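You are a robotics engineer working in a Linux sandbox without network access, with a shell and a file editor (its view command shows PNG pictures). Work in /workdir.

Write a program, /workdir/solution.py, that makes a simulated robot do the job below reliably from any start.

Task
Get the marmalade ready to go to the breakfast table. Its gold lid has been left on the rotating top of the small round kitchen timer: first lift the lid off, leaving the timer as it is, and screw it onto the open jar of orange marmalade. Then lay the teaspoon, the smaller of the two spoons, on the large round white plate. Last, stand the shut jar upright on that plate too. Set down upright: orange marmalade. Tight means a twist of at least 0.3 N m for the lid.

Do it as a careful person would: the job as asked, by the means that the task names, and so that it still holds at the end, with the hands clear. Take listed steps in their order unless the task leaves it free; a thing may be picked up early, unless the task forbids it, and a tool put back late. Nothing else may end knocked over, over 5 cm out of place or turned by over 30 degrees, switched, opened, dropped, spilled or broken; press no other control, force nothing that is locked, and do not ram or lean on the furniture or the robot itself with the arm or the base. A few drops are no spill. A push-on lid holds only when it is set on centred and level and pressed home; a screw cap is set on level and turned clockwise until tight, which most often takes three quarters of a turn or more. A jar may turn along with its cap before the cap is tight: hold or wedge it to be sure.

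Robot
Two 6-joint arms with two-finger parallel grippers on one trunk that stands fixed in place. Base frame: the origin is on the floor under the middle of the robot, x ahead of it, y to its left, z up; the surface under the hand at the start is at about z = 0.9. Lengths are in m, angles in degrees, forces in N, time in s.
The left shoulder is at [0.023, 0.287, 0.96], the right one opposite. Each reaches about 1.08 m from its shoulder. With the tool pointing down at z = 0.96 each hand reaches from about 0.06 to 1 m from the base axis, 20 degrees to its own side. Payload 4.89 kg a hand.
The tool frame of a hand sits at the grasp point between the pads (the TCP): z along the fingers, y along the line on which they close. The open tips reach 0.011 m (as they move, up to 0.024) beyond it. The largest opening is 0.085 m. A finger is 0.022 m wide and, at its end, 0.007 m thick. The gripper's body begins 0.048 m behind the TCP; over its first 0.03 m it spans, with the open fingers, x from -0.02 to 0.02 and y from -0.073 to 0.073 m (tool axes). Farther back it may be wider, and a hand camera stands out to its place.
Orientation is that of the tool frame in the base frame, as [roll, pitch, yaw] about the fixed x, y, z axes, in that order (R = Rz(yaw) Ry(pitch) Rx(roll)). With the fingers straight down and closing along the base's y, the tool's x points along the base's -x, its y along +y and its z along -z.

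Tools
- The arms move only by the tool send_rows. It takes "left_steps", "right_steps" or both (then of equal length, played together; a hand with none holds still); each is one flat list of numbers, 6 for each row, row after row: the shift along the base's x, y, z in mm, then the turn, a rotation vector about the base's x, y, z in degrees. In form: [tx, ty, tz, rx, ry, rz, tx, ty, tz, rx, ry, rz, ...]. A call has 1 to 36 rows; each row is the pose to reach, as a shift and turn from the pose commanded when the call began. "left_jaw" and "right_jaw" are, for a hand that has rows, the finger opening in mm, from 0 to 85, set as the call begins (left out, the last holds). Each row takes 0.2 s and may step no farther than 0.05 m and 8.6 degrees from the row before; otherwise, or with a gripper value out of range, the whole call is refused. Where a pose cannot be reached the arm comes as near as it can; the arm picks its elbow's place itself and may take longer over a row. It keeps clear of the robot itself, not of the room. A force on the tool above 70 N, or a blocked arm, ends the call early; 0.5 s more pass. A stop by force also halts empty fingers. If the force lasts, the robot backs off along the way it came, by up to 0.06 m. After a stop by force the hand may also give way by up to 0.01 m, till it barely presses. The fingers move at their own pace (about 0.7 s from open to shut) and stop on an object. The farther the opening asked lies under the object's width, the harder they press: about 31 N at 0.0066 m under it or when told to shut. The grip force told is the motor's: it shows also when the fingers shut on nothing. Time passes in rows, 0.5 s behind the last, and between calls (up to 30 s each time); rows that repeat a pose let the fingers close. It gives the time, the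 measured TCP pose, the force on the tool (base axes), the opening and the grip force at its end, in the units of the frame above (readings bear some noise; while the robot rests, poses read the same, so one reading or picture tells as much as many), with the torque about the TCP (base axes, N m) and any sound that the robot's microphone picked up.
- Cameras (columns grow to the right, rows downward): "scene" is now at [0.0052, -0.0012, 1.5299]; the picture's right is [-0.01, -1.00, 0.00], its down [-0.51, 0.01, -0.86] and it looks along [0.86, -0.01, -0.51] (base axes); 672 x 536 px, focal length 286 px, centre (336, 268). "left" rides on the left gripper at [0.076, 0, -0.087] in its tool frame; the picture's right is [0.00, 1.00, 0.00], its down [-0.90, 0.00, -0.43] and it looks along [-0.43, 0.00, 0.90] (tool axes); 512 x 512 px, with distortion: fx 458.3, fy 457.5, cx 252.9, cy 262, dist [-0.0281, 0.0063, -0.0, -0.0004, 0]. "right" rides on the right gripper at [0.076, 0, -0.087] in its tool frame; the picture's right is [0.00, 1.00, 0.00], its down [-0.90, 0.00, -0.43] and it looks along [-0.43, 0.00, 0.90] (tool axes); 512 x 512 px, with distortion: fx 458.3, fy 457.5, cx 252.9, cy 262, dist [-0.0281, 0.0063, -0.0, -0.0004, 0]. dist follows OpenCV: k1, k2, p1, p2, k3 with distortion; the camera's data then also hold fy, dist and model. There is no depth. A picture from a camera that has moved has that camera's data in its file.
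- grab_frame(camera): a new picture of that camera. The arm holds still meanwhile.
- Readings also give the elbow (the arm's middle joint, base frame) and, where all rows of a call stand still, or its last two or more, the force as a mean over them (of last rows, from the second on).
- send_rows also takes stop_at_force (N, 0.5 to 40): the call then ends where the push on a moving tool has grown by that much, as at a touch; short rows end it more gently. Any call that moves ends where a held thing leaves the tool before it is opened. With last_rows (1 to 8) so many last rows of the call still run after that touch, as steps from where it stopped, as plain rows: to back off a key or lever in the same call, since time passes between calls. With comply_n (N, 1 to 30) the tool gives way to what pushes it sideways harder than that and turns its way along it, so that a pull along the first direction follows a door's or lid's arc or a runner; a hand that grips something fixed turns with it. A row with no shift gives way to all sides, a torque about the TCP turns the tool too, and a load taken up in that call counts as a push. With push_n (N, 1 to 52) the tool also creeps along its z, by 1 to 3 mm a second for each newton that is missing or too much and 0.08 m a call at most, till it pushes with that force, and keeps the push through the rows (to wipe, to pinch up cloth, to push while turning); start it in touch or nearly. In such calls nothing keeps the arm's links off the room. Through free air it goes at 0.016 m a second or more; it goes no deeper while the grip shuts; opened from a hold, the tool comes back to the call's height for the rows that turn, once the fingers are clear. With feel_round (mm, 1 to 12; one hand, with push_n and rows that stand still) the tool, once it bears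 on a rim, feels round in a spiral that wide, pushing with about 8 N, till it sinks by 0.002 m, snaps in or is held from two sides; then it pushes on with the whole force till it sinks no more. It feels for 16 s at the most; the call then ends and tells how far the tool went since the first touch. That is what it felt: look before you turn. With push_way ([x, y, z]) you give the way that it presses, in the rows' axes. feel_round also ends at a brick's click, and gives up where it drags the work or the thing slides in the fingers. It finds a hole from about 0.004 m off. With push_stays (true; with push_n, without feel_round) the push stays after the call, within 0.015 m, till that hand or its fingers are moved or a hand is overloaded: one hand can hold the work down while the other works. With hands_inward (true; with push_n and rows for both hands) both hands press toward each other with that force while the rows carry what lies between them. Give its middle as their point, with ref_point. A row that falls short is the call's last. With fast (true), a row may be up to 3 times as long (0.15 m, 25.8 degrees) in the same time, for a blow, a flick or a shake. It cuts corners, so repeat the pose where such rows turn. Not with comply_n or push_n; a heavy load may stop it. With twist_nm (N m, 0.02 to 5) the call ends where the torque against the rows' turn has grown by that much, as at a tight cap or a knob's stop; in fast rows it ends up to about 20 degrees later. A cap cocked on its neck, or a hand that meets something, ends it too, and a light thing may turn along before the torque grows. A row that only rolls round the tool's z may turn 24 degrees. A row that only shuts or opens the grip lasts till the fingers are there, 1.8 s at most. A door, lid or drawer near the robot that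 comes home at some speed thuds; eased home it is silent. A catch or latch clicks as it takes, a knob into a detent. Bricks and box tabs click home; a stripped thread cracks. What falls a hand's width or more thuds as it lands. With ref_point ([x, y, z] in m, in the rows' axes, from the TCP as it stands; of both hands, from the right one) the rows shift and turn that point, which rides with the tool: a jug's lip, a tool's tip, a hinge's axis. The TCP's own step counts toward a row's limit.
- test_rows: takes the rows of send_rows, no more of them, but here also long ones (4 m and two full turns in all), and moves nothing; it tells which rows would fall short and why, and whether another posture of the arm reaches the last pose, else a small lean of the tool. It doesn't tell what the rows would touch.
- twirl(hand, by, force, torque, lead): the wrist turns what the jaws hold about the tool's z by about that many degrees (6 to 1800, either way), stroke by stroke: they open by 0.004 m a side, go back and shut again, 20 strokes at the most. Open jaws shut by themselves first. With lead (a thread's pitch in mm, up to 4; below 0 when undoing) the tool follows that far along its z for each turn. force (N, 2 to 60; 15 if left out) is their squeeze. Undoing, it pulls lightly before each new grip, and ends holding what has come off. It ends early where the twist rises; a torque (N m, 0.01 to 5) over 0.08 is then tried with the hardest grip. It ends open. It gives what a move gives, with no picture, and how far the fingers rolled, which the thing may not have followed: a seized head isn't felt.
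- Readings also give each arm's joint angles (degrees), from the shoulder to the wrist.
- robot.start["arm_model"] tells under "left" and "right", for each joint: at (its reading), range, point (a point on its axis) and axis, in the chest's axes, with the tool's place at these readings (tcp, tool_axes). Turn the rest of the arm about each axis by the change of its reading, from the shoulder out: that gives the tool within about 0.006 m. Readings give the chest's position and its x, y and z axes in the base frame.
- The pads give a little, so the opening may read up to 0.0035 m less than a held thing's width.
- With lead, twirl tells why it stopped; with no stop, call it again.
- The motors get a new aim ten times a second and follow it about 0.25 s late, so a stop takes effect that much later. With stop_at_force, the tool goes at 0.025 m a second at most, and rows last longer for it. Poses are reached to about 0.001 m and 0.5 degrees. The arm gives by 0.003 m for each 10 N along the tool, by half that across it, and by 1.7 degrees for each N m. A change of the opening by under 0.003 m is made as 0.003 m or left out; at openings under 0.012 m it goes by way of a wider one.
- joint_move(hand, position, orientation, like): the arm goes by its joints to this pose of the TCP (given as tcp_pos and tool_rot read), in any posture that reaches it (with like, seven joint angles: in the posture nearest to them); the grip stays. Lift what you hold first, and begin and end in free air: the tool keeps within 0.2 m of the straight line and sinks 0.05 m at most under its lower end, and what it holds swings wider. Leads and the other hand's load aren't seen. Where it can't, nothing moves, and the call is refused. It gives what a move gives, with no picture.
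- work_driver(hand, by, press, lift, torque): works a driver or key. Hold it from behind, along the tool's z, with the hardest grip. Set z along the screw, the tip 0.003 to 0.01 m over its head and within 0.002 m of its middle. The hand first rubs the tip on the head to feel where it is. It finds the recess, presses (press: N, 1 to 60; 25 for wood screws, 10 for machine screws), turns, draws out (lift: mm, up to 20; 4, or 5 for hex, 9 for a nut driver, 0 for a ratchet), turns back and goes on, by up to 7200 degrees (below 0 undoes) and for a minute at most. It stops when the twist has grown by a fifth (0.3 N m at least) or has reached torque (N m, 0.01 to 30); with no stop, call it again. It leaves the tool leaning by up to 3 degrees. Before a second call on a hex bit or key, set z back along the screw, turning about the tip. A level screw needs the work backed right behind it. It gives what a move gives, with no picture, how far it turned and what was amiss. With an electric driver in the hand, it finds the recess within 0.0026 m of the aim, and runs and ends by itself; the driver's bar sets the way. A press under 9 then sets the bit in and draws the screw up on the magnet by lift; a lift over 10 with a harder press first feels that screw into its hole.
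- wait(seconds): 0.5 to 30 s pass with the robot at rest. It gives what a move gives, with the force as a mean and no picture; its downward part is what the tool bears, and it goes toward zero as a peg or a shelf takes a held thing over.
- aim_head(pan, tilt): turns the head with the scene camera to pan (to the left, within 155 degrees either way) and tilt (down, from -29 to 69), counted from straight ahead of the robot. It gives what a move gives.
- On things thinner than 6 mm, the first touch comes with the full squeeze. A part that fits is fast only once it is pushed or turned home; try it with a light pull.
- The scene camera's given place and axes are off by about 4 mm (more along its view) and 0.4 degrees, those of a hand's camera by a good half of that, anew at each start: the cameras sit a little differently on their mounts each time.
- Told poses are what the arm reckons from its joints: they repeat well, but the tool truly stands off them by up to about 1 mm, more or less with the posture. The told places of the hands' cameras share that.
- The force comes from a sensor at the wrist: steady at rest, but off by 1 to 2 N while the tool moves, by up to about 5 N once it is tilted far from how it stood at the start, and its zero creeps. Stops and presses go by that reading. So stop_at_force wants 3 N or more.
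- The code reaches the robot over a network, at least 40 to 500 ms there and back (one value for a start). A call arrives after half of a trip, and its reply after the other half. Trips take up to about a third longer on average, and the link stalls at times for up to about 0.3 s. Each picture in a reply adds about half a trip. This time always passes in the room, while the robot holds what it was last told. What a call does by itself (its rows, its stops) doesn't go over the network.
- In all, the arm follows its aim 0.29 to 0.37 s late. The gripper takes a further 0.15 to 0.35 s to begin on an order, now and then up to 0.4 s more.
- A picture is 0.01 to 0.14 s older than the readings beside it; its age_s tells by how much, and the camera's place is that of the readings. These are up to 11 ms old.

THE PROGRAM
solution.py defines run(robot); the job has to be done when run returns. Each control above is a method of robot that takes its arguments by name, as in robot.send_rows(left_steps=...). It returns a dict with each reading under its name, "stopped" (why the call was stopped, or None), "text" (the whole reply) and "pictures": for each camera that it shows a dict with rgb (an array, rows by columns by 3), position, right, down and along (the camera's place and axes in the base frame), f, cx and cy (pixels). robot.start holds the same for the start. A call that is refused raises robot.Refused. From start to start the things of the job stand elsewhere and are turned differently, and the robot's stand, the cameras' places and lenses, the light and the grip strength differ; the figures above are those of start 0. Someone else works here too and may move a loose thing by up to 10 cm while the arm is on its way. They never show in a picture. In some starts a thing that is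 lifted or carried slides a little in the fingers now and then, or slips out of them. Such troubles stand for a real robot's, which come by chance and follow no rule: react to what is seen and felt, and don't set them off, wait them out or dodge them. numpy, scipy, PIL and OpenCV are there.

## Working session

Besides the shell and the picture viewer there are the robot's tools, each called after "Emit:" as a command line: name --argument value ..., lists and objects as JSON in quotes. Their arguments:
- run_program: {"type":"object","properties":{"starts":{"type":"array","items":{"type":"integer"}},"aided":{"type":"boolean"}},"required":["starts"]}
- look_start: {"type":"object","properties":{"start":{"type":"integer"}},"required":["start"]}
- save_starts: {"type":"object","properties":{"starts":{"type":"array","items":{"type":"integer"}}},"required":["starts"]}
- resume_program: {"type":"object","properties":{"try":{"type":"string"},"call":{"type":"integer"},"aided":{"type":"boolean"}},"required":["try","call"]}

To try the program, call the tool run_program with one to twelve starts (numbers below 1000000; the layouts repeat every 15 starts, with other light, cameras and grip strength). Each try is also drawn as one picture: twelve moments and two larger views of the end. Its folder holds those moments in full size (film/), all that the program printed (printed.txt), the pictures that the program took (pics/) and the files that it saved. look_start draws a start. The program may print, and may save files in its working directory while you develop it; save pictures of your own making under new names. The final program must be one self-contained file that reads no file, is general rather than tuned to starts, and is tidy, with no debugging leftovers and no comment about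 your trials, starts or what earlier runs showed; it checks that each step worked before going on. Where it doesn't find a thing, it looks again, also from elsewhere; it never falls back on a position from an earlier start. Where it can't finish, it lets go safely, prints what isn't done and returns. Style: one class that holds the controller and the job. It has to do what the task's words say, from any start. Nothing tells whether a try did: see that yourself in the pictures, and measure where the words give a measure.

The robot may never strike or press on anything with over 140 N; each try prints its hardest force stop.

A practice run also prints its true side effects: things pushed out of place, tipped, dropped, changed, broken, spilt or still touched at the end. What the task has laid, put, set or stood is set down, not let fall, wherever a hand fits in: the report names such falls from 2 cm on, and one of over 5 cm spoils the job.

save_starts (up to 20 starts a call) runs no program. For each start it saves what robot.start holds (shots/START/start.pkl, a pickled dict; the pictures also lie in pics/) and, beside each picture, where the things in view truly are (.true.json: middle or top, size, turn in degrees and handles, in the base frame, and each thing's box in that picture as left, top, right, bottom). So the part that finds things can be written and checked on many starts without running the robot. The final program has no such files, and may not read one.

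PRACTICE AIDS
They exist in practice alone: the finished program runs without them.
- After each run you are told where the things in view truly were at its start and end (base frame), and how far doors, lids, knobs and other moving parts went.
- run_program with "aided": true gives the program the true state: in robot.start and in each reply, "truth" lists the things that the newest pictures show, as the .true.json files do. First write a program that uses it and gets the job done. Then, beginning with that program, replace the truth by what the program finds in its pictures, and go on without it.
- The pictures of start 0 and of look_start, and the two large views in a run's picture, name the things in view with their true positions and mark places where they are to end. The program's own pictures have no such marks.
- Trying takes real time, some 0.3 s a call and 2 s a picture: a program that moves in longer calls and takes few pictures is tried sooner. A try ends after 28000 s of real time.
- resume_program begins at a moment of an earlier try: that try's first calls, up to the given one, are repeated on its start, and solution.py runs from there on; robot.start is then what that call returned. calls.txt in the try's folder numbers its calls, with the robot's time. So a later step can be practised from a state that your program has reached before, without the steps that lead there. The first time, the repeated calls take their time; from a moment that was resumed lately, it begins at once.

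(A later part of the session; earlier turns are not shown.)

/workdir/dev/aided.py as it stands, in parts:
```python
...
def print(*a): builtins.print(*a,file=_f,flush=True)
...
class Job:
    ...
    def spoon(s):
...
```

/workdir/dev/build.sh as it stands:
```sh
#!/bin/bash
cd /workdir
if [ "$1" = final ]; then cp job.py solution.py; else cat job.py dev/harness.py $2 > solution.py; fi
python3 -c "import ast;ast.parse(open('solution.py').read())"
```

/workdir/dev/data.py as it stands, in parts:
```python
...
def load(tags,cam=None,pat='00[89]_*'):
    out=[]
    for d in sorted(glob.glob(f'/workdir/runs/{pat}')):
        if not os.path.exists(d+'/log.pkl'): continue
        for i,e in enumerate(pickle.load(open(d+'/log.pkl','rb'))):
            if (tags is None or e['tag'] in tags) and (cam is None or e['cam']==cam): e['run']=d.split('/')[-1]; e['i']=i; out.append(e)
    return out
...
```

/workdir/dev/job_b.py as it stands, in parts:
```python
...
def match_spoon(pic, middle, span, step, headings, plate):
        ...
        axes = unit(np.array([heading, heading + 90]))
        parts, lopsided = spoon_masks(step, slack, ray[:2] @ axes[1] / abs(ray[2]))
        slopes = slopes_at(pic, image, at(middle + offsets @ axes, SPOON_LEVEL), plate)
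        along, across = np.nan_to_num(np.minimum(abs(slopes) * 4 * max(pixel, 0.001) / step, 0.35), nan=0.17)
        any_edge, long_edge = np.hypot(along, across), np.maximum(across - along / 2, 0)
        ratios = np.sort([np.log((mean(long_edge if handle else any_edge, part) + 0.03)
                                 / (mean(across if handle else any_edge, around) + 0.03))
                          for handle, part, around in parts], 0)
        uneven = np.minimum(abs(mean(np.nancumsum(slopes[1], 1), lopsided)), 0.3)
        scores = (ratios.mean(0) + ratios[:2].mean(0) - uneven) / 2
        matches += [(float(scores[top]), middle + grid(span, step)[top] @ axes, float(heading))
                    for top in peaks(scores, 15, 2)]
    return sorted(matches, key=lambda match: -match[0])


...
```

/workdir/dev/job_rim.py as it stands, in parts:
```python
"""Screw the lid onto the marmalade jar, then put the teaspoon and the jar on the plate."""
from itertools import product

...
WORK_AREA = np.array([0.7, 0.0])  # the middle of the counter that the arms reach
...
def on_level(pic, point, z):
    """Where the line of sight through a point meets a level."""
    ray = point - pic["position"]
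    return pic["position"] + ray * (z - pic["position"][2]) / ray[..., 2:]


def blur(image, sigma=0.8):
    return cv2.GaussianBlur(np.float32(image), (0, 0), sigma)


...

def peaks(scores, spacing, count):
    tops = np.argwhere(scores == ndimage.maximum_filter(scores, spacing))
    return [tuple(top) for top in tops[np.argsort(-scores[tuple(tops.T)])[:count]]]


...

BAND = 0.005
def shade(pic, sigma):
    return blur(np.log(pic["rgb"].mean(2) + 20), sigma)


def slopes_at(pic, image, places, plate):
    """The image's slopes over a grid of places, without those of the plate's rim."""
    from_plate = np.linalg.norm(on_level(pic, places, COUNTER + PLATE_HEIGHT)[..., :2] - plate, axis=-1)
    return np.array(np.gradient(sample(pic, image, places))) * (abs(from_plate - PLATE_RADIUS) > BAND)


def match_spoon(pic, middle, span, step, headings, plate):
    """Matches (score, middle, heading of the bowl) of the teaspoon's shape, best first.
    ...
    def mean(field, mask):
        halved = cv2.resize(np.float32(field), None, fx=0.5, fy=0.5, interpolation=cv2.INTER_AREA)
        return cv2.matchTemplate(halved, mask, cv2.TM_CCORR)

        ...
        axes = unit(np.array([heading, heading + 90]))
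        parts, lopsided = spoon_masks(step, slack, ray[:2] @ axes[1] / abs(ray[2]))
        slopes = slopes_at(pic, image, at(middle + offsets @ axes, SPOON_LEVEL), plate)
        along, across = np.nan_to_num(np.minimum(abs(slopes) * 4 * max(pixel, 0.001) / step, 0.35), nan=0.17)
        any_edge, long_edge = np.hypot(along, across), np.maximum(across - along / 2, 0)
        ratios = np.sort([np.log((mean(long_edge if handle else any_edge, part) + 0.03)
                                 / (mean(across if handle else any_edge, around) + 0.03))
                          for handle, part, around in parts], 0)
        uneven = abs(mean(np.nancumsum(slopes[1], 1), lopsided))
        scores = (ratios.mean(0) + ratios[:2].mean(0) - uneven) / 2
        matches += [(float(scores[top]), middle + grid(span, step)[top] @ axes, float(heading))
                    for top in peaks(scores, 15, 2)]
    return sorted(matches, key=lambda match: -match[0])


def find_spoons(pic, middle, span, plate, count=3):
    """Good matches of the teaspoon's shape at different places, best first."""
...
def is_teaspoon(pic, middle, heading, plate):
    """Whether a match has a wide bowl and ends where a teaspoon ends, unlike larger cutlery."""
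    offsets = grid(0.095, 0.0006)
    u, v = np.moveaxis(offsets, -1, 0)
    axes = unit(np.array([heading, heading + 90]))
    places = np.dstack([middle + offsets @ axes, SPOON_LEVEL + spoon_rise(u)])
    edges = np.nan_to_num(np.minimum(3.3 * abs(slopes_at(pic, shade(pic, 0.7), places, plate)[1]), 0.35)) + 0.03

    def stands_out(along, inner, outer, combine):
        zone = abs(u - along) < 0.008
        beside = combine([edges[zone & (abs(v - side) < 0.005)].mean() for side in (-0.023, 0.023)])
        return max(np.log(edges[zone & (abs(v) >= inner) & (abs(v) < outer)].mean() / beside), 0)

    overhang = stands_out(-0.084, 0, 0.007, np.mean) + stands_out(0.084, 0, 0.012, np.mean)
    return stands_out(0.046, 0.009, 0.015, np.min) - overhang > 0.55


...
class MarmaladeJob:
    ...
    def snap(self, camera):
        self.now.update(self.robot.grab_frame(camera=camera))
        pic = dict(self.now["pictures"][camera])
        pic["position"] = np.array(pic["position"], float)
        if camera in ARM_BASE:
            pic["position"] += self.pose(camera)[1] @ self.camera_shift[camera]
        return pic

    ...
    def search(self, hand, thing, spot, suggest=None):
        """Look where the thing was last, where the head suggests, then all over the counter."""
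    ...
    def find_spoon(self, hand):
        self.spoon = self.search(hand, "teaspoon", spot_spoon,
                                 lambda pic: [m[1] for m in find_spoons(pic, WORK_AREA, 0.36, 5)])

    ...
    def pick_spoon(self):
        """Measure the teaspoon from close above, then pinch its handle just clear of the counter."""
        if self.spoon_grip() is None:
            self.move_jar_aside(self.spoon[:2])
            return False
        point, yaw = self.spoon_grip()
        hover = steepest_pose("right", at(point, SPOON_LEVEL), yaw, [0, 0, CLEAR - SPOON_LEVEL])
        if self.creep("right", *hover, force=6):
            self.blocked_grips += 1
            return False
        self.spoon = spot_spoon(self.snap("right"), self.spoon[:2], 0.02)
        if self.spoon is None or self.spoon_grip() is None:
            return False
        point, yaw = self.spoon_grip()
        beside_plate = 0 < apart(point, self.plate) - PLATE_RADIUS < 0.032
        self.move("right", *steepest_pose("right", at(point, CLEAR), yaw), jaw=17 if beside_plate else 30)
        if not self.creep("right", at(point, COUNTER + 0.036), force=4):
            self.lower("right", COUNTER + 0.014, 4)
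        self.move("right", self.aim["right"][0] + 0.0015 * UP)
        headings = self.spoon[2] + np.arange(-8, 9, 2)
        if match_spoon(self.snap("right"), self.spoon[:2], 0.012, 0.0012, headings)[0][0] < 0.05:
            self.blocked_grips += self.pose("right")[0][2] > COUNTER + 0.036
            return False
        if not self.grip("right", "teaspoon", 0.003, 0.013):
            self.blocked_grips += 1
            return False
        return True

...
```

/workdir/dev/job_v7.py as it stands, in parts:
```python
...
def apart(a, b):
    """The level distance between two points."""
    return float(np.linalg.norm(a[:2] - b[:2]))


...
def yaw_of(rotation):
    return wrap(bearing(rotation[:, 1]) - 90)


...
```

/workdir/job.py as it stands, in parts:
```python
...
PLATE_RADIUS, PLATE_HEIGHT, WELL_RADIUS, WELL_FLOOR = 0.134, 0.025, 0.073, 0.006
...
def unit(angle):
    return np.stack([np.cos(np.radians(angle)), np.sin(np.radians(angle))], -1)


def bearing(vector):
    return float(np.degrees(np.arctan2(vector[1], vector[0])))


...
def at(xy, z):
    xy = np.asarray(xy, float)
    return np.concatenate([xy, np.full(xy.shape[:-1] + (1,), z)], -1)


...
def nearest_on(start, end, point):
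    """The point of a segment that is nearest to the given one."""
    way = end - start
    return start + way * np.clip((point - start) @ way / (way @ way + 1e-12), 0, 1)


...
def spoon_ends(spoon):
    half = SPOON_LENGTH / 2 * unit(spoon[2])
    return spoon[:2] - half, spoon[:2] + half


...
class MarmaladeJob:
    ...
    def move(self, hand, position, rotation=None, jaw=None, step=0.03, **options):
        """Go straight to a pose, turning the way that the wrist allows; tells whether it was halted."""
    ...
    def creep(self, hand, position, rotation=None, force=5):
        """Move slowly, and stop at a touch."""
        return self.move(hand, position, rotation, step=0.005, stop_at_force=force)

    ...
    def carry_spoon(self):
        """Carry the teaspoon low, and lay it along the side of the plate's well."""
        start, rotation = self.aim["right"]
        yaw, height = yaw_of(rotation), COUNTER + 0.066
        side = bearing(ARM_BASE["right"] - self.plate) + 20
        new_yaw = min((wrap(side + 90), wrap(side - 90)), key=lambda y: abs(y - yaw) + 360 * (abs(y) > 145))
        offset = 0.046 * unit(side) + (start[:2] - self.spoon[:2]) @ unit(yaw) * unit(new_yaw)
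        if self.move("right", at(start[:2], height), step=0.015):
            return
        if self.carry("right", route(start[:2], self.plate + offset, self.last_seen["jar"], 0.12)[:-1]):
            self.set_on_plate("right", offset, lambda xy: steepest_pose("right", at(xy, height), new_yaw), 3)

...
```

```bash
cd /workdir && python3 - <<'EOF'
s=open('dev/job_rim.py').read()
def rep(a,b):
    global s
    assert s.count(a)==1,(a,s.count(a)); s=s.replace(a,b)
rep('''BAND = 0.005
def shade(pic, sigma):
    return blur(np.log(pic["rgb"].mean(2) + 20), sigma)


''','')
rep('''def peaks(scores''','''def shade(pic, sigma):
    return blur(np.log(pic["rgb"].mean(2) + 20), sigma)


def peaks(scores''')
rep('> BAND)','> 0.005)')
rep('uneven = abs(mean(np.nancumsum(slopes[1], 1), lopsided))','uneven = np.minimum(abs(mean(np.nancumsum(slopes[1], 1), lopsided)), 0.3)')
rep('''    edges = np.nan_to_num(np.minimum(3.3 * abs(slopes_at(pic, shade(pic, 0.7), places, plate)[1]), 0.35)) + 0.03
''','''    _, across = slopes_at(pic, shade(pic, 0.7), places, plate)
    edges = np.nan_to_num(np.minimum(3.3 * abs(across), 0.35)) + 0.03
''')
rep('''        self.spoon = self.search(hand, "teaspoon", spot_spoon,
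                                 lambda pic: [m[1] for m in find_spoons(pic, WORK_AREA, 0.36, 5)])''','''        def suggest(pic):
            return [middle for _, middle, _ in find_spoons(pic, WORK_AREA, 0.36, self.plate, 5)]
        self.spoon = self.search(hand, "teaspoon", partial(spot_spoon, plate=self.plate), suggest)''')
rep('from itertools import product','from functools import partial\nfrom itertools import product')
rep('self.spoon[:2], 0.02)','self.spoon[:2], 0.02, self.plate)')
rep('''        if match_spoon(self.snap("right"), self.spoon[:2], 0.012, 0.0012, headings)[0][0] < 0.05:''','''        if match_spoon(self.snap("right"), self.spoon[:2], 0.012, 0.0012, headings, self.plate)[0][0] < 0.05:''')
rep('"""Where the line of sight through a point meets a level."""','"""Where the line of sight through a point meets a level."""')
open('job.py','w').write(s)
EOF
awk 'length>110' job.py; diff dev/job_v7.py job.py | head -120; dev/build.sh dev dev/x11.py
```

```text
1a2
> from functools import partial
176c177
<     return pic["position"] + ray * (z - pic["position"][2]) / ray[2]
---
>     return pic["position"] + ray * (z - pic["position"][2]) / ray[..., 2:]
196a198,201
> def shade(pic, sigma):
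>     return blur(np.log(pic["rgb"].mean(2) + 20), sigma)
> 
> 
360c365,371
< def match_spoon(pic, middle, span, step, headings):
---
> def slopes_at(pic, image, places, plate):
>     """The image's slopes over a grid of places, without those of the plate's rim."""
>     from_plate = np.linalg.norm(on_level(pic, places, COUNTER + PLATE_HEIGHT)[..., :2] - plate, axis=-1)
>     return np.array(np.gradient(sample(pic, image, places))) * (abs(from_plate - PLATE_RADIUS) > 0.005)
> 
> 
> def match_spoon(pic, middle, span, step, headings, plate):
367d377
<     image = blur(np.log(pic["rgb"].mean(2) + 20), max(0.7, 0.4 * step / pixel))
371a382
>     image = shade(pic, max(0.7, 0.4 * step / pixel))
381,383c392,393
<         flat = sample(pic, image, at(middle + offsets @ axes, SPOON_LEVEL))
<         along, across = (np.nan_to_num(np.minimum(abs(slope) * 4 * max(pixel, 0.001) / step, 0.35), nan=0.17)
<                          for slope in np.gradient(flat))
---
>         slopes = slopes_at(pic, image, at(middle + offsets @ axes, SPOON_LEVEL), plate)
>         along, across = np.nan_to_num(np.minimum(abs(slopes) * 4 * max(pixel, 0.001) / step, 0.35), nan=0.17)
388c398
<         uneven = abs(mean(np.nan_to_num(flat, nan=image.mean()), lopsided))
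---
>         uneven = np.minimum(abs(mean(np.nancumsum(slopes[1], 1), lopsided)), 0.3)
395c405
< def find_spoons(pic, middle, span, count=3):
---
> def find_spoons(pic, middle, span, plate, count=3):
398c408
<     for _, place, heading in match_spoon(pic, middle, span, 0.003, range(0, 360, 5)):
---
>     for _, place, heading in match_spoon(pic, middle, span, 0.003, range(0, 360, 5), plate):
400c410
<             found.append(match_spoon(pic, place, 0.008, 0.0012, heading + np.arange(-4, 5))[0])
---
>             found.append(match_spoon(pic, place, 0.008, 0.0012, heading + np.arange(-4, 5), plate)[0])
404c414
< def is_teaspoon(pic, middle, heading):
---
> def is_teaspoon(pic, middle, heading, plate):
410,411c420,421
<     flat = sample(pic, blur(np.log(pic["rgb"].mean(2) + 20), 0.7), places)
<     edges = np.nan_to_num(np.minimum(3.3 * abs(np.gradient(flat)[1]), 0.35)) + 0.03
---
>     _, across = slopes_at(pic, shade(pic, 0.7), places, plate)
>     edges = np.nan_to_num(np.minimum(3.3 * abs(across), 0.35)) + 0.03
422c432
< def spot_spoon(pic, near, span):
---
> def spot_spoon(pic, near, span, plate):
424,425c434,435
<     for _, middle, heading in find_spoons(pic, near, span):
<         if is_teaspoon(pic, middle, heading):
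---
>     for _, middle, heading in find_spoons(pic, near, span, plate):
>         if is_teaspoon(pic, middle, heading, plate):
613,614c623,625
<         self.spoon = self.search(hand, "teaspoon", spot_spoon,
<                                  lambda pic: [m[1] for m in find_spoons(pic, WORK_AREA, 0.36, 5)])
---
>         def suggest(pic):
>             return [middle for _, middle, _ in find_spoons(pic, WORK_AREA, 0.36, self.plate, 5)]
>         self.spoon = self.search(hand, "teaspoon", partial(spot_spoon, plate=self.plate), suggest)
823c834
<         self.spoon = spot_spoon(self.snap("right"), self.spoon[:2], 0.02)
---
>         self.spoon = spot_spoon(self.snap("right"), self.spoon[:2], 0.02, self.plate)
833c844
<         if match_spoon(self.snap("right"), self.spoon[:2], 0.012, 0.0012, headings)[0][0] < 0.05:
---
>         if match_spoon(self.snap("right"), self.spoon[:2], 0.012, 0.0012, headings, self.plate)[0][0] < 0.05:
```

```bash
cd /workdir && cat > dev/e_rim4.py <<'EOF'
import sys,glob,pickle; sys.path.insert(0,'/workdir'); sys.path.insert(0,'/workdir/dev')
import numpy as np, cv2
cv2.setNumThreads(1)
import job_v7 as A, job as B
from multiprocessing import Pool
def one(d):
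    try: L=pickle.load(open(d+'/log.pkl','rb'))
    except Exception: return []
    out=[]; scene=False
    for i,e in enumerate(L):
        if 'teaspoon' not in e['truth']: continue
        p=e['pic']; p['position']=np.array(p['position'])
        t=e['truth']['teaspoon']; c=np.array(t['centre']); pl=np.array(e['truth']['dinner plate']['centre'][:2])
        if e['cam']=='right' and e['tag'].startswith('pick_spoon') and p['position'][2]<1.1:
            tcp=np.array(e['now']['right_tcp_pos']); there=A.apart(tcp,c)<0.02
            yaw=t['yaw'] if there else A.yaw_of(A.Rotation.from_euler('xyz',e['now']['right_tool_rot'],degrees=True).as_matrix())
            mid=c[:2] if there else tcp[:2]
            hs=yaw+np.arange(-8,9,2)
            if not there: hs=np.append(hs,hs+180)
            out.append(('close',there,A.match_spoon(p,mid,0.012,0.0012,hs)[0][0],B.match_spoon(p,mid,0.012,0.0012,hs,pl)[0][0],d[-12:],i))
        if e['cam']=='scene' and e['tag'].startswith('overview<search') and 'spoon' in e['tag'] and not scene and d[-12:][:3]<'03':
            scene=True; r=[]
            for F in (A.find_spoons(p,A.WORK_AREA,0.36,5),B.find_spoons(p,A.WORK_AREA,0.36,pl,5)):
                r.append((next((k for k,m in enumerate(F) if A.apart(m[1],c)<0.04),-1),len(F)))
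            out.append(('scene',r))
    return out
if __name__=='__main__':
    with Pool(2) as P: R=sum(P.map(one,sorted(sum([glob.glob('/workdir/runs/'+p) for p in ['01[345]_*','029_*','03[45]_*']],[])),1),[])
    for there in (True,False):
        X=np.array([r[2:4] for r in R if r[0]=='close' and r[1]==there]); print(there,len(X)); print(np.sort(X,0).T.round(2)[:,:14] if there else X.T.round(2))
    print([r[1] for r in R if r[0]=='scene'])
EOF
time python3 dev/e_rim4.py
```

```text
True 78
[[0.19 0.2  0.21 0.22 0.24 0.24 0.24 0.25 0.25 0.25 0.26 0.26 0.29 0.29]
 [0.17 0.21 0.21 0.22 0.23 0.24 0.25 0.25 0.25 0.25 0.26 0.27 0.28 0.28]]
False 11
[[ 0.07 -0.1  -0.16 -0.18  0.   -0.21 -0.   -0.03  0.    0.13 -0.13]
 [ 0.03 -0.11 -0.16 -0.12 -0.04 -0.24 -0.01 -0.06  0.03  0.45 -0.05]]
[[(0, 3), (0, 4)], [(0, 3), (0, 5)], [(-1, 2), (3, 5)], [(0, 1), (0, 5)], [(0, 2), (0, 5)], [(0, 2), (0, 5)], [(0, 2), (0, 5)], [(0, 1), (0, 5)], [(0, 2), (0, 4)], [(1, 2), (1, 5)], [(0, 2), (1, 5)], [(0, 3), (0, 5)], [(0, 4), (0, 4)], [(0, 4), (0, 5)], [(1, 3), (1, 5)], [(0, 3), (0, 5)], [(-1, 2), (-1, 5)], [(0, 3), (0, 5)], [(0, 2), (0, 5)], [(0, 2), (0, 5)], [(1, 3), (1, 5)], [(1, 2), (1, 5)], [(0, 4), (0, 5)], [(0, 2), (0, 5)], [(0, 3), (0, 5)], [(0, 3), (0, 4)], [(0, 3), (0, 5)], [(0, 2), (0, 5)], [(-1, 1), (-1, 3)], [(0, 3), (0, 5)], [(1, 3), (1, 5)], [(0, 2), (0, 4)]]
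real	2m27.401s
user	4m35.150s
sys	0m15.578s
```

Emit:
run_program --starts '[163,166,167,171,172,162]' --aided true

```text
start 163: the program ran to its end; ended at 433 s after 176 calls; force stops 0; side effects: teaspoon was let fall 4 cm into its place; picture: runs/036_start163/film.png
truly, at the start (base frame, m): orange marmalade jar middle [0.51, 0.019, 0.951], turned 31.0 degrees; teaspoon middle [0.598, -0.178, 0.907], turned -168.0 degrees; dinner plate middle [0.8, 0.01, 0.912], turned -90.0 degrees; kitchen timer middle [0.65, 0.244, 0.917], turned -118.0 degrees; lid middle [0.65, 0.244, 0.964], turned -118.0 degrees; dial middle [0.65, 0.244, 0.948], turned to 0.0 degrees (shut 0.0, open 355.0)
truly, at the end (base frame, m): orange marmalade jar middle [0.51, 0.019, 0.951], turned 31.0 degrees; teaspoon middle [0.71, -0.098, 0.907], turned 126.0 degrees; dinner plate middle [0.8, 0.01, 0.912], turned -90.0 degrees; kitchen timer middle [0.65, 0.244, 0.917], turned -118.0 degrees; tumbler middle [0.65, -0.52, 0.946], turned -90.0 degrees; lid middle [0.65, 0.244, 0.964], turned -118.0 degrees; dial middle [0.65, 0.244, 0.948], turned to 0.0 degrees (shut 0.0, open 355.0); dish brush middle [0.78, -0.55, 0.92], turned -82.0 degrees
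truly, parts that move: dial turns from 0 (shut) to 355 (open) degrees: 0 at the start, 0 to 0 on the way, 0 at the end; kettle lid turns from 0 (shut) to 82 (open) degrees: -0 at the start, -0 to -0 on the way, -0 at the end; kettle switch turns from 0 (shut) to 14 (open) degrees: 0 at the start, 0 to 0 on the way, 0 at the end; cutlery drawer slides from 0 (shut) to 400 (open) mm: 0 at the start, 0 to 0 on the way, 0 at the end
the teaspoon could not be laid down

start 166: the program ran to its end; ended at 545 s after 229 calls; force stops 0; side effects: teaspoon was let fall 4 cm into its place; picture: runs/036_start166/film.png
truly, at the start (base frame, m): orange marmalade jar middle [0.596, 0.056, 0.951], turned -51.0 degrees; teaspoon middle [0.609, -0.226, 0.907], turned -115.0 degrees; dinner plate middle [0.807, 0.04, 0.912], turned 90.0 degrees; kitchen timer middle [0.659, 0.302, 0.917], turned -100.0 degrees; lid middle [0.659, 0.302, 0.964], turned -100.0 degrees; dial middle [0.659, 0.302, 0.948], turned to 0.0 degrees (shut 0.0, open 355.0); mug middle [0.79, -0.27, 0.947], turned -125.0 degrees; tumbler middle [0.65, -0.47, 0.946], turned -90.0 degrees
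truly, at the end (base frame, m): orange marmalade jar middle [0.596, 0.056, 0.951], turned -51.0 degrees; teaspoon middle [0.704, -0.057, 0.907], turned -29.0 degrees; dinner plate middle [0.807, 0.04, 0.912], turned 90.0 degrees; kitchen timer middle [0.659, 0.302, 0.917], turned -100.0 degrees; tumbler middle [0.65, -0.47, 0.946], turned -90.0 degrees; lid middle [0.659, 0.302, 0.964], turned -100.0 degrees; dial middle [0.659, 0.302, 0.948], turned to 0.0 degrees (shut 0.0, open 355.0); dish brush middle [0.78, -0.5, 0.92], turned -82.0 degrees
truly, parts that move: dial turns from 0 (shut) to 355 (open) degrees: 0 at the start, 0 to 0 on the way, 0 at the end; kettle lid turns from 0 (shut) to 82 (open) degrees: -0 at the start, -0 to -0 on the way, -0 at the end; kettle switch turns from 0 (shut) to 14 (open) degrees: 0 at the start, 0 to 0 on the way, 0 at the end; food cupboard door turns from 0 (shut) to 100 (open) degrees: 0 at the start, 0 to 0 on the way, 0 at the end; cutlery drawer slides from 0 (shut) to 400 (open) mm: 0 at the start, 0 to 0 on the way, 0 at the end; utensil drawer slides from 0 (shut) to 400 (open) mm: 0 at the start, 0 to 0 on the way, 0 at the end
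the teaspoon could not be laid down

start 167: the program ran to its end; ended at 395 s after 165 calls; force stops 0; side effects: none; picture: runs/036_start167/film.png
truly, at the start (base frame, m): orange marmalade jar middle [0.576, -0.028, 0.951], turned -76.0 degrees; teaspoon middle [0.632, -0.275, 0.907], turned -179.0 degrees; dinner plate middle [0.85, 0.01, 0.912], turned -90.0 degrees; kitchen timer middle [0.709, 0.227, 0.917], turned 62.0 degrees; lid middle [0.709, 0.227, 0.964], turned 62.0 degrees; dial middle [0.709, 0.227, 0.948], turned to 0.0 degrees (shut 0.0, open 355.0); tumbler middle [0.7, -0.52, 0.946], turned -90.0 degrees; cutlery drawer middle [0.709, 0.2, 0.754], slid to 0.0 (shut 0.0, open 0.4)
truly, at the end (base frame, m): orange marmalade jar middle [0.576, -0.028, 0.951], turned -76.0 degrees; teaspoon middle [0.769, -0.114, 0.907], turned 140.0 degrees; dinner plate middle [0.884, -0.05, 0.912], turned -92.0 degrees; kitchen timer middle [0.709, 0.227, 0.917], turned 62.0 degrees; tumbler middle [0.7, -0.52, 0.946], turned -90.0 degrees; lid middle [0.709, 0.227, 0.964], turned 62.0 degrees; dial middle [0.709, 0.227, 0.948], turned to 0.0 degrees (shut 0.0, open 355.0)
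truly, parts that move: dial turns from 0 (shut) to 355 (open) degrees: 0 at the start, 0 to 0 on the way, 0 at the end; cutlery drawer slides from 0 (shut) to 400 (open) mm: 0 at the start, 0 to 0 on the way, 0 at the end; kettle lid turns from 0 (shut) to 82 (open) degrees: -0 at the start, -0 to -0 on the way, -0 at the end; kettle switch turns from 0 (shut) to 14 (open) degrees: 0 at the start, 0 to 0 on the way, 0 at the end; food cupboard door turns from 0 (shut) to 100 (open) degrees: 0 at the start, 0 to 0 on the way, 0 at the end
the teaspoon could not be laid down

start 171: the program ran to its end; ended at 467 s after 188 calls; force stops 0; side effects: none; picture: runs/036_start171/film.png
truly, at the start (base frame, m): orange marmalade jar middle [0.572, 0.012, 0.951], turned -131.0 degrees; teaspoon middle [0.646, -0.27, 0.907], turned 118.0 degrees; dinner plate middle [0.85, 0.01, 0.912], turned -90.0 degrees; kitchen timer middle [0.719, 0.273, 0.917], turned -65.0 degrees; lid middle [0.719, 0.273, 0.964], turned -65.0 degrees; dial middle [0.719, 0.273, 0.948], turned to 0.0 degrees (shut 0.0, open 355.0); mug middle [0.84, -0.32, 0.947], turned -125.0 degrees; tumbler middle [0.7, -0.52, 0.946], turned -90.0 degrees
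truly, at the end (base frame, m): orange marmalade jar middle [0.572, 0.012, 0.951], turned -131.0 degrees; teaspoon middle [0.766, -0.08, 0.927], turned 175.0 degrees; dinner plate middle [0.85, 0.01, 0.912], turned -90.0 degrees; kitchen timer middle [0.719, 0.273, 0.917], turned -65.0 degrees; tumbler middle [0.7, -0.52, 0.946], turned -90.0 degrees; lid middle [0.719, 0.273, 0.964], turned -65.0 degrees; dial middle [0.719, 0.273, 0.948], turned to 0.0 degrees (shut 0.0, open 355.0)
truly, parts that move: dial turns from 0 (shut) to 355 (open) degrees: 0 at the start, 0 to 0 on the way, 0 at the end; kettle lid turns from 0 (shut) to 82 (open) degrees: -0 at the start, -0 to -0 on the way, -0 at the end; kettle switch turns from 0 (shut) to 14 (open) degrees: 0 at the start, 0 to 0 on the way, 0 at the end; food cupboard door turns from 0 (shut) to 100 (open) degrees: 0 at the start, 0 to 0 on the way, 0 at the end; cutlery drawer slides from 0 (shut) to 400 (open) mm: 0 at the start, 0 to 0 on the way, 0 at the end
the teaspoon could not be laid down

start 172: the program ran to its end; ended at 150 s after 64 calls; force stops 0; side effects: dinner plate was pushed out of place; picture: runs/036_start172/film.png
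truly, at the start (base frame, m): orange marmalade jar middle [0.471, 0.079, 0.951], turned 73.0 degrees; teaspoon middle [0.481, -0.085, 0.907], turned 40.0 degrees; dinner plate middle [0.717, -0.017, 0.912], turned 87.0 degrees; kitchen timer middle [0.609, 0.324, 0.917], turned 60.0 degrees; lid middle [0.609, 0.324, 0.964], turned 60.0 degrees; dial middle [0.609, 0.324, 0.948], turned to 0.0 degrees (shut 0.0, open 355.0); cereal bowl middle [0.815, 0.315, 0.934], turned -90.0 degrees; spoon middle [0.755, 0.435, 0.909], turned -16.0 degrees; cutlery drawer middle [0.609, 0.25, 0.754], slid to 0.0 (shut 0.0, open 0.4); mug middle [0.74, -0.27, 0.947], turned -125.0 degrees
truly, at the end (base frame, m): orange marmalade jar middle [0.471, 0.079, 0.951], turned 73.0 degrees; teaspoon middle [0.831, 0.03, 0.913], turned -37.0 degrees; dinner plate middle [0.856, 0.068, 0.912], turned 114.0 degrees; kitchen timer middle [0.609, 0.324, 0.917], turned 60.0 degrees; kettle lid middle [1.001, -0.174, 1.115], turned to -0.0 degrees (shut 0.0, open 82.0); lid middle [0.609, 0.324, 0.964], turned 60.0 degrees; dial middle [0.609, 0.324, 0.948], turned to 0.0 degrees (shut 0.0, open 355.0); mug middle [0.74, -0.27, 0.947], turned -125.0 degrees; kettle switch middle [0.903, -0.226, 0.938], turned to 0.0 degrees (shut 0.0, open 14.0); kettle middle [1.0, -0.202, 1.014], turned -90.0 degrees; teapot lid middle [1.031, 0.196, 1.029], turned -78.0 degrees; kettle base plug middle [1.138, 0.03, 1.055], turned -90.0 degrees; kettle base middle [1.0, -0.17, 0.911], turned -90.0 degrees; cereal bowl middle [0.815, 0.315, 0.934], turned -90.0 degrees; teapot middle [1.03, 0.2, 0.959], turned -78.0 degrees; kettle base cord middle [1.09, -0.008, 0.927]
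truly, parts that move: dial turns from 0 (shut) to 355 (open) degrees: 0 at the start, 0 to 0 on the way, 0 at the end; cutlery drawer slides from 0 (shut) to 400 (open) mm: 0 at the start, 0 to 0 on the way, 0 at the end; kettle lid turns from 0 (shut) to 82 (open) degrees: -0 at the start, -0 to -0 on the way, -0 at the end; kettle switch turns from 0 (shut) to 14 (open) degrees: 0 at the start, 0 to 0 on the way, 0 at the end
laid

start 162: the program ran to its end; ended at 255 s after 110 calls; force stops 0; side effects: none; picture: runs/036_start162/film.png
truly, at the start (base frame, m): orange marmalade jar middle [0.576, 0.048, 0.951], turned -15.0 degrees; teaspoon middle [0.796, -0.164, 0.907], turned 8.0 degrees; dinner plate middle [0.852, 0.021, 0.912], turned 91.0 degrees; kitchen timer middle [0.619, 0.174, 0.917], turned 120.0 degrees; lid middle [0.619, 0.174, 0.964], turned 120.0 degrees; dial middle [0.619, 0.174, 0.948], turned to 0.0 degrees (shut 0.0, open 355.0); mug middle [0.84, -0.32, 0.947], turned -125.0 degrees
truly, at the end (base frame, m): orange marmalade jar middle [0.576, 0.048, 0.951], turned -15.0 degrees; teaspoon middle [0.823, -0.01, 0.914], turned -44.0 degrees; dinner plate middle [0.852, 0.021, 0.912], turned 91.0 degrees; kitchen timer middle [0.619, 0.174, 0.917], turned 120.0 degrees; lid middle [0.619, 0.174, 0.964], turned 120.0 degrees; dial middle [0.619, 0.174, 0.948], turned to 0.0 degrees (shut 0.0, open 355.0); mug middle [0.84, -0.32, 0.947], turned -125.0 degrees; kettle lid middle [1.101, -0.223, 1.115], turned to -0.0 degrees (shut 0.0, open 82.0); kettle switch middle [1.003, -0.275, 0.938], turned to 0.0 degrees (shut 0.0, open 14.0); cereal bowl middle [0.915, 0.265, 0.934], turned -90.0 degrees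; kettle middle [1.1, -0.251, 1.014], turned -90.0 degrees
truly, parts that move: dial turns from 0 (shut) to 355 (open) degrees: 0 at the start, 0 to 0 on the way, 0 at the end; kettle lid turns from 0 (shut) to 82 (open) degrees: -0 at the start, -0 to -0 on the way, -0 at the end; kettle switch turns from 0 (shut) to 14 (open) degrees: 0 at the start, 0 to 0 on the way, 0 at the end; cutlery drawer slides from 0 (shut) to 400 (open) mm: 0 at the start, 0 to 0 on the way, 0 at the end
laid
```

```bash
cd /workdir && grep -vE "spot_plate|plate_moved -> False|find_spoons" runs/036_start172/trace.txt | cut -c1-200; for s in 163 166 167 171; do echo == $s; grep -E "DROP|CLOSE|pick_spoon|TOUCH|spot_spoon|truth teaspoon" runs/036_start$s/trace.txt | cut -c1-150 | sed -n '8,34p'; done
```

```text
      truth0 orange marmalade jar [0.471, 0.079, 0.951] 73.0
      truth0 teaspoon [0.481, -0.085, 0.907] 40.0
      truth0 dinner plate [0.717, -0.017, 0.912] 87.0
      truth0 lid [0.609, 0.324, 0.964] 60.0
      truth0 spoon [0.755, 0.435, 0.909] -16.0
0.68 #6 pic1 spot_mouth -> [0.4686, 0.0805, 1.003]
#15 pic6 spot_spoon -> [0.4844, -0.0885, 39.0]
#17 pic7 spot_spoon -> [0.4849, -0.0881, 40.0]
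    #20 t54.2 right {'stop_at_force': 4} tcp [0.4789, -0.0933, 0.9237] w 0.0304 F [0.6, -0.2, 0.6] Mz 0.0 STOP stopped in row 9 (right hand): TOUCH 
CLOSE 0.38
      truth teaspoon [0.484, -0.088, 0.907] yaw 42.0 tilt 18
    #23 t57.7 right {'right_jaw': 0} tcp [0.4787, -0.0933, 0.9247] w 0.0068 F [1.1, -0.7, -0.1] Mz 0.0  
#23 pic8 pick_spoon -> True
      truth teaspoon [0.484, -0.088, 0.948] yaw 42.0 tilt 18
      truth teaspoon [0.575, -0.079, 0.948] yaw -37.0 tilt 18
      truth teaspoon [0.571, -0.075, 0.907] yaw -25.0 tilt 13
    #27 t67.7 right {'right_jaw': 0} tcp [0.5693, -0.0753, 0.9657] w 0.0 F [0.7, -0.7, 0.2] Mz 0.0  
DROP 0.158
#27 pic8 spoon_step -> False
    #28 t69.3 right {'right_jaw': 30} tcp [0.5693, -0.0753, 0.9657] w 0.0299 F [0.6, -0.1, 0.2] Mz 0.0  
#37 pic12 spot_spoon -> [0.5691, -0.0773, 333.0]
#39 pic13 spot_spoon -> [0.5656, -0.0777, 335.0]
    #42 t105.0 right {'stop_at_force': 4} tcp [0.5583, -0.0736, 0.9237] w 0.0299 F [0.9, -0.2, 0.5] Mz 0.02 STOP stopped in row 10 (right hand): TOUCH 
CLOSE 0.29
      truth teaspoon [0.569, -0.078, 0.907] yaw -24.0 tilt 3
    #45 t108.2 right {'right_jaw': 0} tcp [0.5582, -0.0735, 0.9247] w 0.0071 F [0.9, 0.0, -0.4] Mz 0.02  
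#45 pic14 pick_spoon -> True
      truth teaspoon [0.568, -0.079, 0.942] yaw -25.0 tilt 16
      truth dinner plate [0.718, -0.017, 0.917] yaw 87.0 tilt 3
      truth teaspoon [0.691, -0.061, 0.942] yaw -40.0 tilt 16
      truth dinner plate [0.811, 0.026, 0.917] yaw 106.0 tilt 3
#48 pic15 plate_moved -> True
      truth teaspoon [0.792, -0.012, 0.943] yaw -39.0 tilt 14
      truth dinner plate [0.856, 0.068, 0.912] yaw 114.0 tilt 0
#50 pic16 plate_moved -> True
      truth teaspoon [0.834, 0.029, 0.943] yaw -38.0 tilt 13
      truth teaspoon [0.834, 0.029, 0.927] yaw -38.0 tilt 10
    #53 t129.8 right {'stop_at_force': 3} tcp [0.8229, 0.0354, 0.9482] w 0.0071 F [1.1, -0.6, -0.4] Mz 0.01 STOP stopped in row 12 (right hand): TOUCH 
      truth teaspoon [0.831, 0.03, 0.913] yaw -37.0 tilt 5
    #55 t131.8 right {'right_jaw': 30} tcp [0.8241, 0.0353, 0.9484] w 0.0299 F [0.6, -0.7, 0.3] Mz 0.02  
#55 pic18 set_on_plate -> True
#55 pic18 spoon_step -> False
#64 pic22 spot_spoon -> [0.8386, 0.0261, 323.0]
#64 pic22 jar_spot -> [0.8755, 0.0825]
#64 pic22 spoon_step -> True
== 163
      truth teaspoon [0.698, -0.094, 0.948] yaw 137.0 tilt 14
      truth teaspoon [0.71, -0.098, 0.907] yaw 126.0 tilt 13
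DROP 0.143
#37 pic12 spot_spoon -> None
#41 pic14 spot_spoon -> [0.7063, -0.0982, 130.0]
#43 pic15 spot_spoon -> None
#45 pic16 spot_spoon -> [0.7076, -0.1015, 130.0]
#47 pic17 spot_spoon -> None
#49 pic18 spot_spoon -> None
#51 pic19 spot_spoon -> None
#53 pic20 spot_spoon -> [0.666, -0.0155, 266.0]
#55 pic21 spot_spoon -> [0.6671, -0.0213, 272.0]
#57 pic22 spot_spoon -> None
#57 pic22 pick_spoon -> False
#64 pic26 spot_spoon -> [0.6677, -0.0212, 273.0]
#66 pic27 spot_spoon -> None
#66 pic27 pick_spoon -> False
#73 pic31 spot_spoon -> None
#77 pic33 spot_spoon -> [0.7068, -0.1011, 130.0]
#79 pic34 spot_spoon -> None
#81 pic35 spot_spoon -> [0.7077, -0.1024, 130.0]
#83 pic36 spot_spoon -> None
#83 pic36 pick_spoon -> False
#90 pic40 spot_spoon -> None
#94 pic42 spot_spoon -> [0.8035, -0.1341, 190.0]
#96 pic43 spot_spoon -> [0.7725, -0.1308, 177.0]
#98 pic44 spot_spoon -> None
== 166
#29 pic13 spot_spoon -> [0.6082, -0.2271, 245.0]
#31 pic14 spot_spoon -> [0.6077, -0.2282, 246.0]
    #34 t84.1 right {'stop_at_force': 4} tcp [0.6108, -0.2212, 0.9233] w 0.0304 F [-0.3, 0.1, 1.2] Mz 0.02 STOP stopped in row 10 (right hand): TOUCH 
CLOSE 0.35
#37 pic15 pick_spoon -> True
      truth teaspoon [0.609, -0.226, 0.949] yaw -115.0 tilt 0
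      truth teaspoon [0.718, -0.078, 0.949] yaw -39.0 tilt 1
      truth teaspoon [0.706, -0.074, 0.907] yaw -39.0 tilt 18
DROP 0.147
#52 pic19 spot_spoon -> [0.706, -0.0763, 317.0]
#54 pic20 spot_spoon -> [0.7063, -0.075, 319.0]
    #56 t136.9 right {'stop_at_force': 4} tcp [0.7011, -0.0691, 0.9431] w 0.0172 F [-0.8, 0.5, 1.7] Mz 0.01 STOP stopped in row 26 (right hand): TOUCH
CLOSE 0.71
#59 pic21 pick_spoon -> False
#69 pic25 spot_spoon -> [0.706, -0.0766, 317.0]
#71 pic26 spot_spoon -> [0.7063, -0.0777, 318.0]
    #73 t175.1 right {'stop_at_force': 4} tcp [0.7, -0.0724, 0.9407] w 0.0168 F [-0.3, 0.5, -0.1] Mz 0.0 STOP stopped in row 26 (right hand): TOUCH 
CLOSE 0.17
#76 pic27 pick_spoon -> False
#86 pic31 spot_spoon -> [0.7066, -0.0764, 318.0]
#88 pic32 spot_spoon -> [0.7079, -0.0758, 319.0]
    #90 t213.4 right {'stop_at_force': 4} tcp [0.7152, -0.0822, 0.9432] w 0.0168 F [-0.4, 0.5, 1.6] Mz 0.02 STOP stopped in row 26 (right hand): TOUCH
CLOSE 0.57
#93 pic33 pick_spoon -> False
#103 pic37 spot_spoon -> [0.7063, -0.0765, 317.0]
#105 pic38 spot_spoon -> [0.7054, -0.0775, 318.0]
    #107 t251.5 right {'stop_at_force': 4} tcp [0.713, -0.0843, 0.9406] w 0.0168 F [-0.6, 0.2, 0.7] Mz 0.01 STOP stopped in row 26 (right hand): TOUCH
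== 167
      truth teaspoon [0.758, -0.107, 0.948] yaw 138.0 tilt 4
      truth teaspoon [0.769, -0.114, 0.907] yaw 140.0 tilt 5
DROP 0.148
#38 pic12 spot_spoon -> None
#42 pic14 spot_spoon -> None
#44 pic15 spot_spoon -> [0.7672, -0.1144, 140.0]
#46 pic16 spot_spoon -> None
#48 pic17 spot_spoon -> None
#50 pic18 spot_spoon -> None
#52 pic19 spot_spoon -> None
#54 pic20 spot_spoon -> None
#56 pic21 spot_spoon -> None
#58 pic22 spot_spoon -> None
#60 pic23 spot_spoon -> None
#64 pic25 spot_spoon -> None
#66 pic26 spot_spoon -> None
#68 pic27 spot_spoon -> None
#70 pic28 spot_spoon -> None
#72 pic29 spot_spoon -> None
#74 pic30 spot_spoon -> None
#76 pic31 spot_spoon -> None
#78 pic32 spot_spoon -> None
#80 pic33 spot_spoon -> None
#82 pic34 spot_spoon -> [0.7674, -0.1121, 140.0]
#84 pic35 spot_spoon -> [0.7669, -0.1117, 140.0]
    #86 t215.7 right {'stop_at_force': 4} tcp [0.7733, -0.1163, 0.9477] w 0.0176 F [0.1, -0.7, 1.6] Mz 0.01 STOP stopped in row 25 (right hand): TOUCH
CLOSE 0.33
== 171
#31 pic12 spot_spoon -> [0.6047, -0.2351, 117.0]
#33 pic13 spot_spoon -> [0.6027, -0.2368, 118.0]
    #36 t94.1 right {'stop_at_force': 4} tcp [0.6062, -0.2435, 0.9238] w 0.0304 F [-0.4, 0.8, 1.5] Mz 0.02 STOP stopped in row 9 (right hand): TOUCH 
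CLOSE 0.71
#39 pic14 pick_spoon -> True
      truth teaspoon [0.602, -0.237, 0.948] yaw 117.0 tilt 4
      truth teaspoon [0.728, -0.113, 0.948] yaw 133.0 tilt 4
      truth teaspoon [0.771, -0.072, 0.948] yaw 139.0 tilt 4
      truth teaspoon [0.775, -0.07, 0.931] yaw 138.0 tilt 26
DROP 0.115
#54 pic18 spot_spoon -> [0.7831, -0.0634, 136.0]
#56 pic19 spot_spoon -> [0.7785, -0.0731, 135.0]
    #58 t149.3 right {'stop_at_force': 4} tcp [0.7846, -0.0789, 0.9485] w 0.0301 F [0.3, 0.7, 2.4] Mz 0.01 STOP stopped in row 25 (right hand): TOUCH 
CLOSE 0.71
      truth teaspoon [0.773, -0.073, 0.935] yaw 145.0 tilt 89
#61 pic20 pick_spoon -> False
      truth teaspoon [0.766, -0.079, 0.927] yaw 175.0 tilt 22
#71 pic24 spot_spoon -> [0.7647, -0.0972, 151.0]
#73 pic25 spot_spoon -> [0.7624, -0.1, 150.0]
    #75 t187.6 right {'stop_at_force': 4} tcp [0.7688, -0.1041, 0.9491] w 0.0168 F [-0.5, 1.1, 1.8] Mz 0.01 STOP stopped in row 25 (right hand): TOUCH
CLOSE 0.12
#78 pic26 pick_spoon -> False
#88 pic30 spot_spoon -> None
#92 pic32 spot_spoon -> [0.7654, -0.097, 151.0]
#94 pic33 spot_spoon -> [0.7654, -0.097, 151.0]
#96 pic34 spot_spoon -> None
#96 pic34 pick_spoon -> False
```

```bash
cd /workdir && python3 - <<'EOF'
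s=open('job.py').read()
def rep(a,b):
    global s
    assert s.count(a)==1,(a,s.count(a)); s=s.replace(a,b)
rep('''        if self.move("right", at(start[:2], height), step=0.015):
            return
''','''        gap = nearest_on(*spoon_ends(self.spoon), self.plate) - self.plate
        overlap = PLATE_RADIUS + 0.02 - np.linalg.norm(gap)
        if overlap > 0 and apart(start, self.plate) > PLATE_RADIUS:  # draw it out from under the rim first
            start = start + at(overlap * unit(bearing(gap)), 0.002)
            self.creep("right", start)
        if self.move("right", at(start[:2], height), step=0.015):
            return
''')
open('job.py','w').write(s)
EOF
awk 'length>110' job.py; dev/build.sh dev; cat dev/sum.sh dev/brief.sh
```

```text
#!/bin/bash
for d in "$@"; do echo $(basename $d) $(tail -1 $d/printed.txt | cut -c1-8) calls $(wc -l < $d/calls.txt) $(grep "False\|None\|left the tool\|plate_moved -> True\|short by\|aside" $d/trace.txt | grep -v "plate_moved -> False" | sed 's/.*left the tool.*/x x SLIP/; s/.*short by.*/x x SHORT/; s/^[0-9. -]* #/#/' | awk '{print $3 $1}' | tr '\n' ' '); done
#!/bin/bash
# brief view of traces: only the unusual lines
for d in "$@"; do echo "=== $d"; grep -n "False\|None\|short\|sound\|STOP\|truth \(dinner\|kitchen\|spoon\|fork\)\|plate_shift -> \[-\?0\.0[1-9]\|aside\|feel" $d/trace.txt | grep -v "push_n': 6" | sed 's/stopped in row [0-9]* ([a-z]* hand)://; s/stop_at_force/saf/; s/ F \[.*STOP/ STOP/' | cut -c1-150; done
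```

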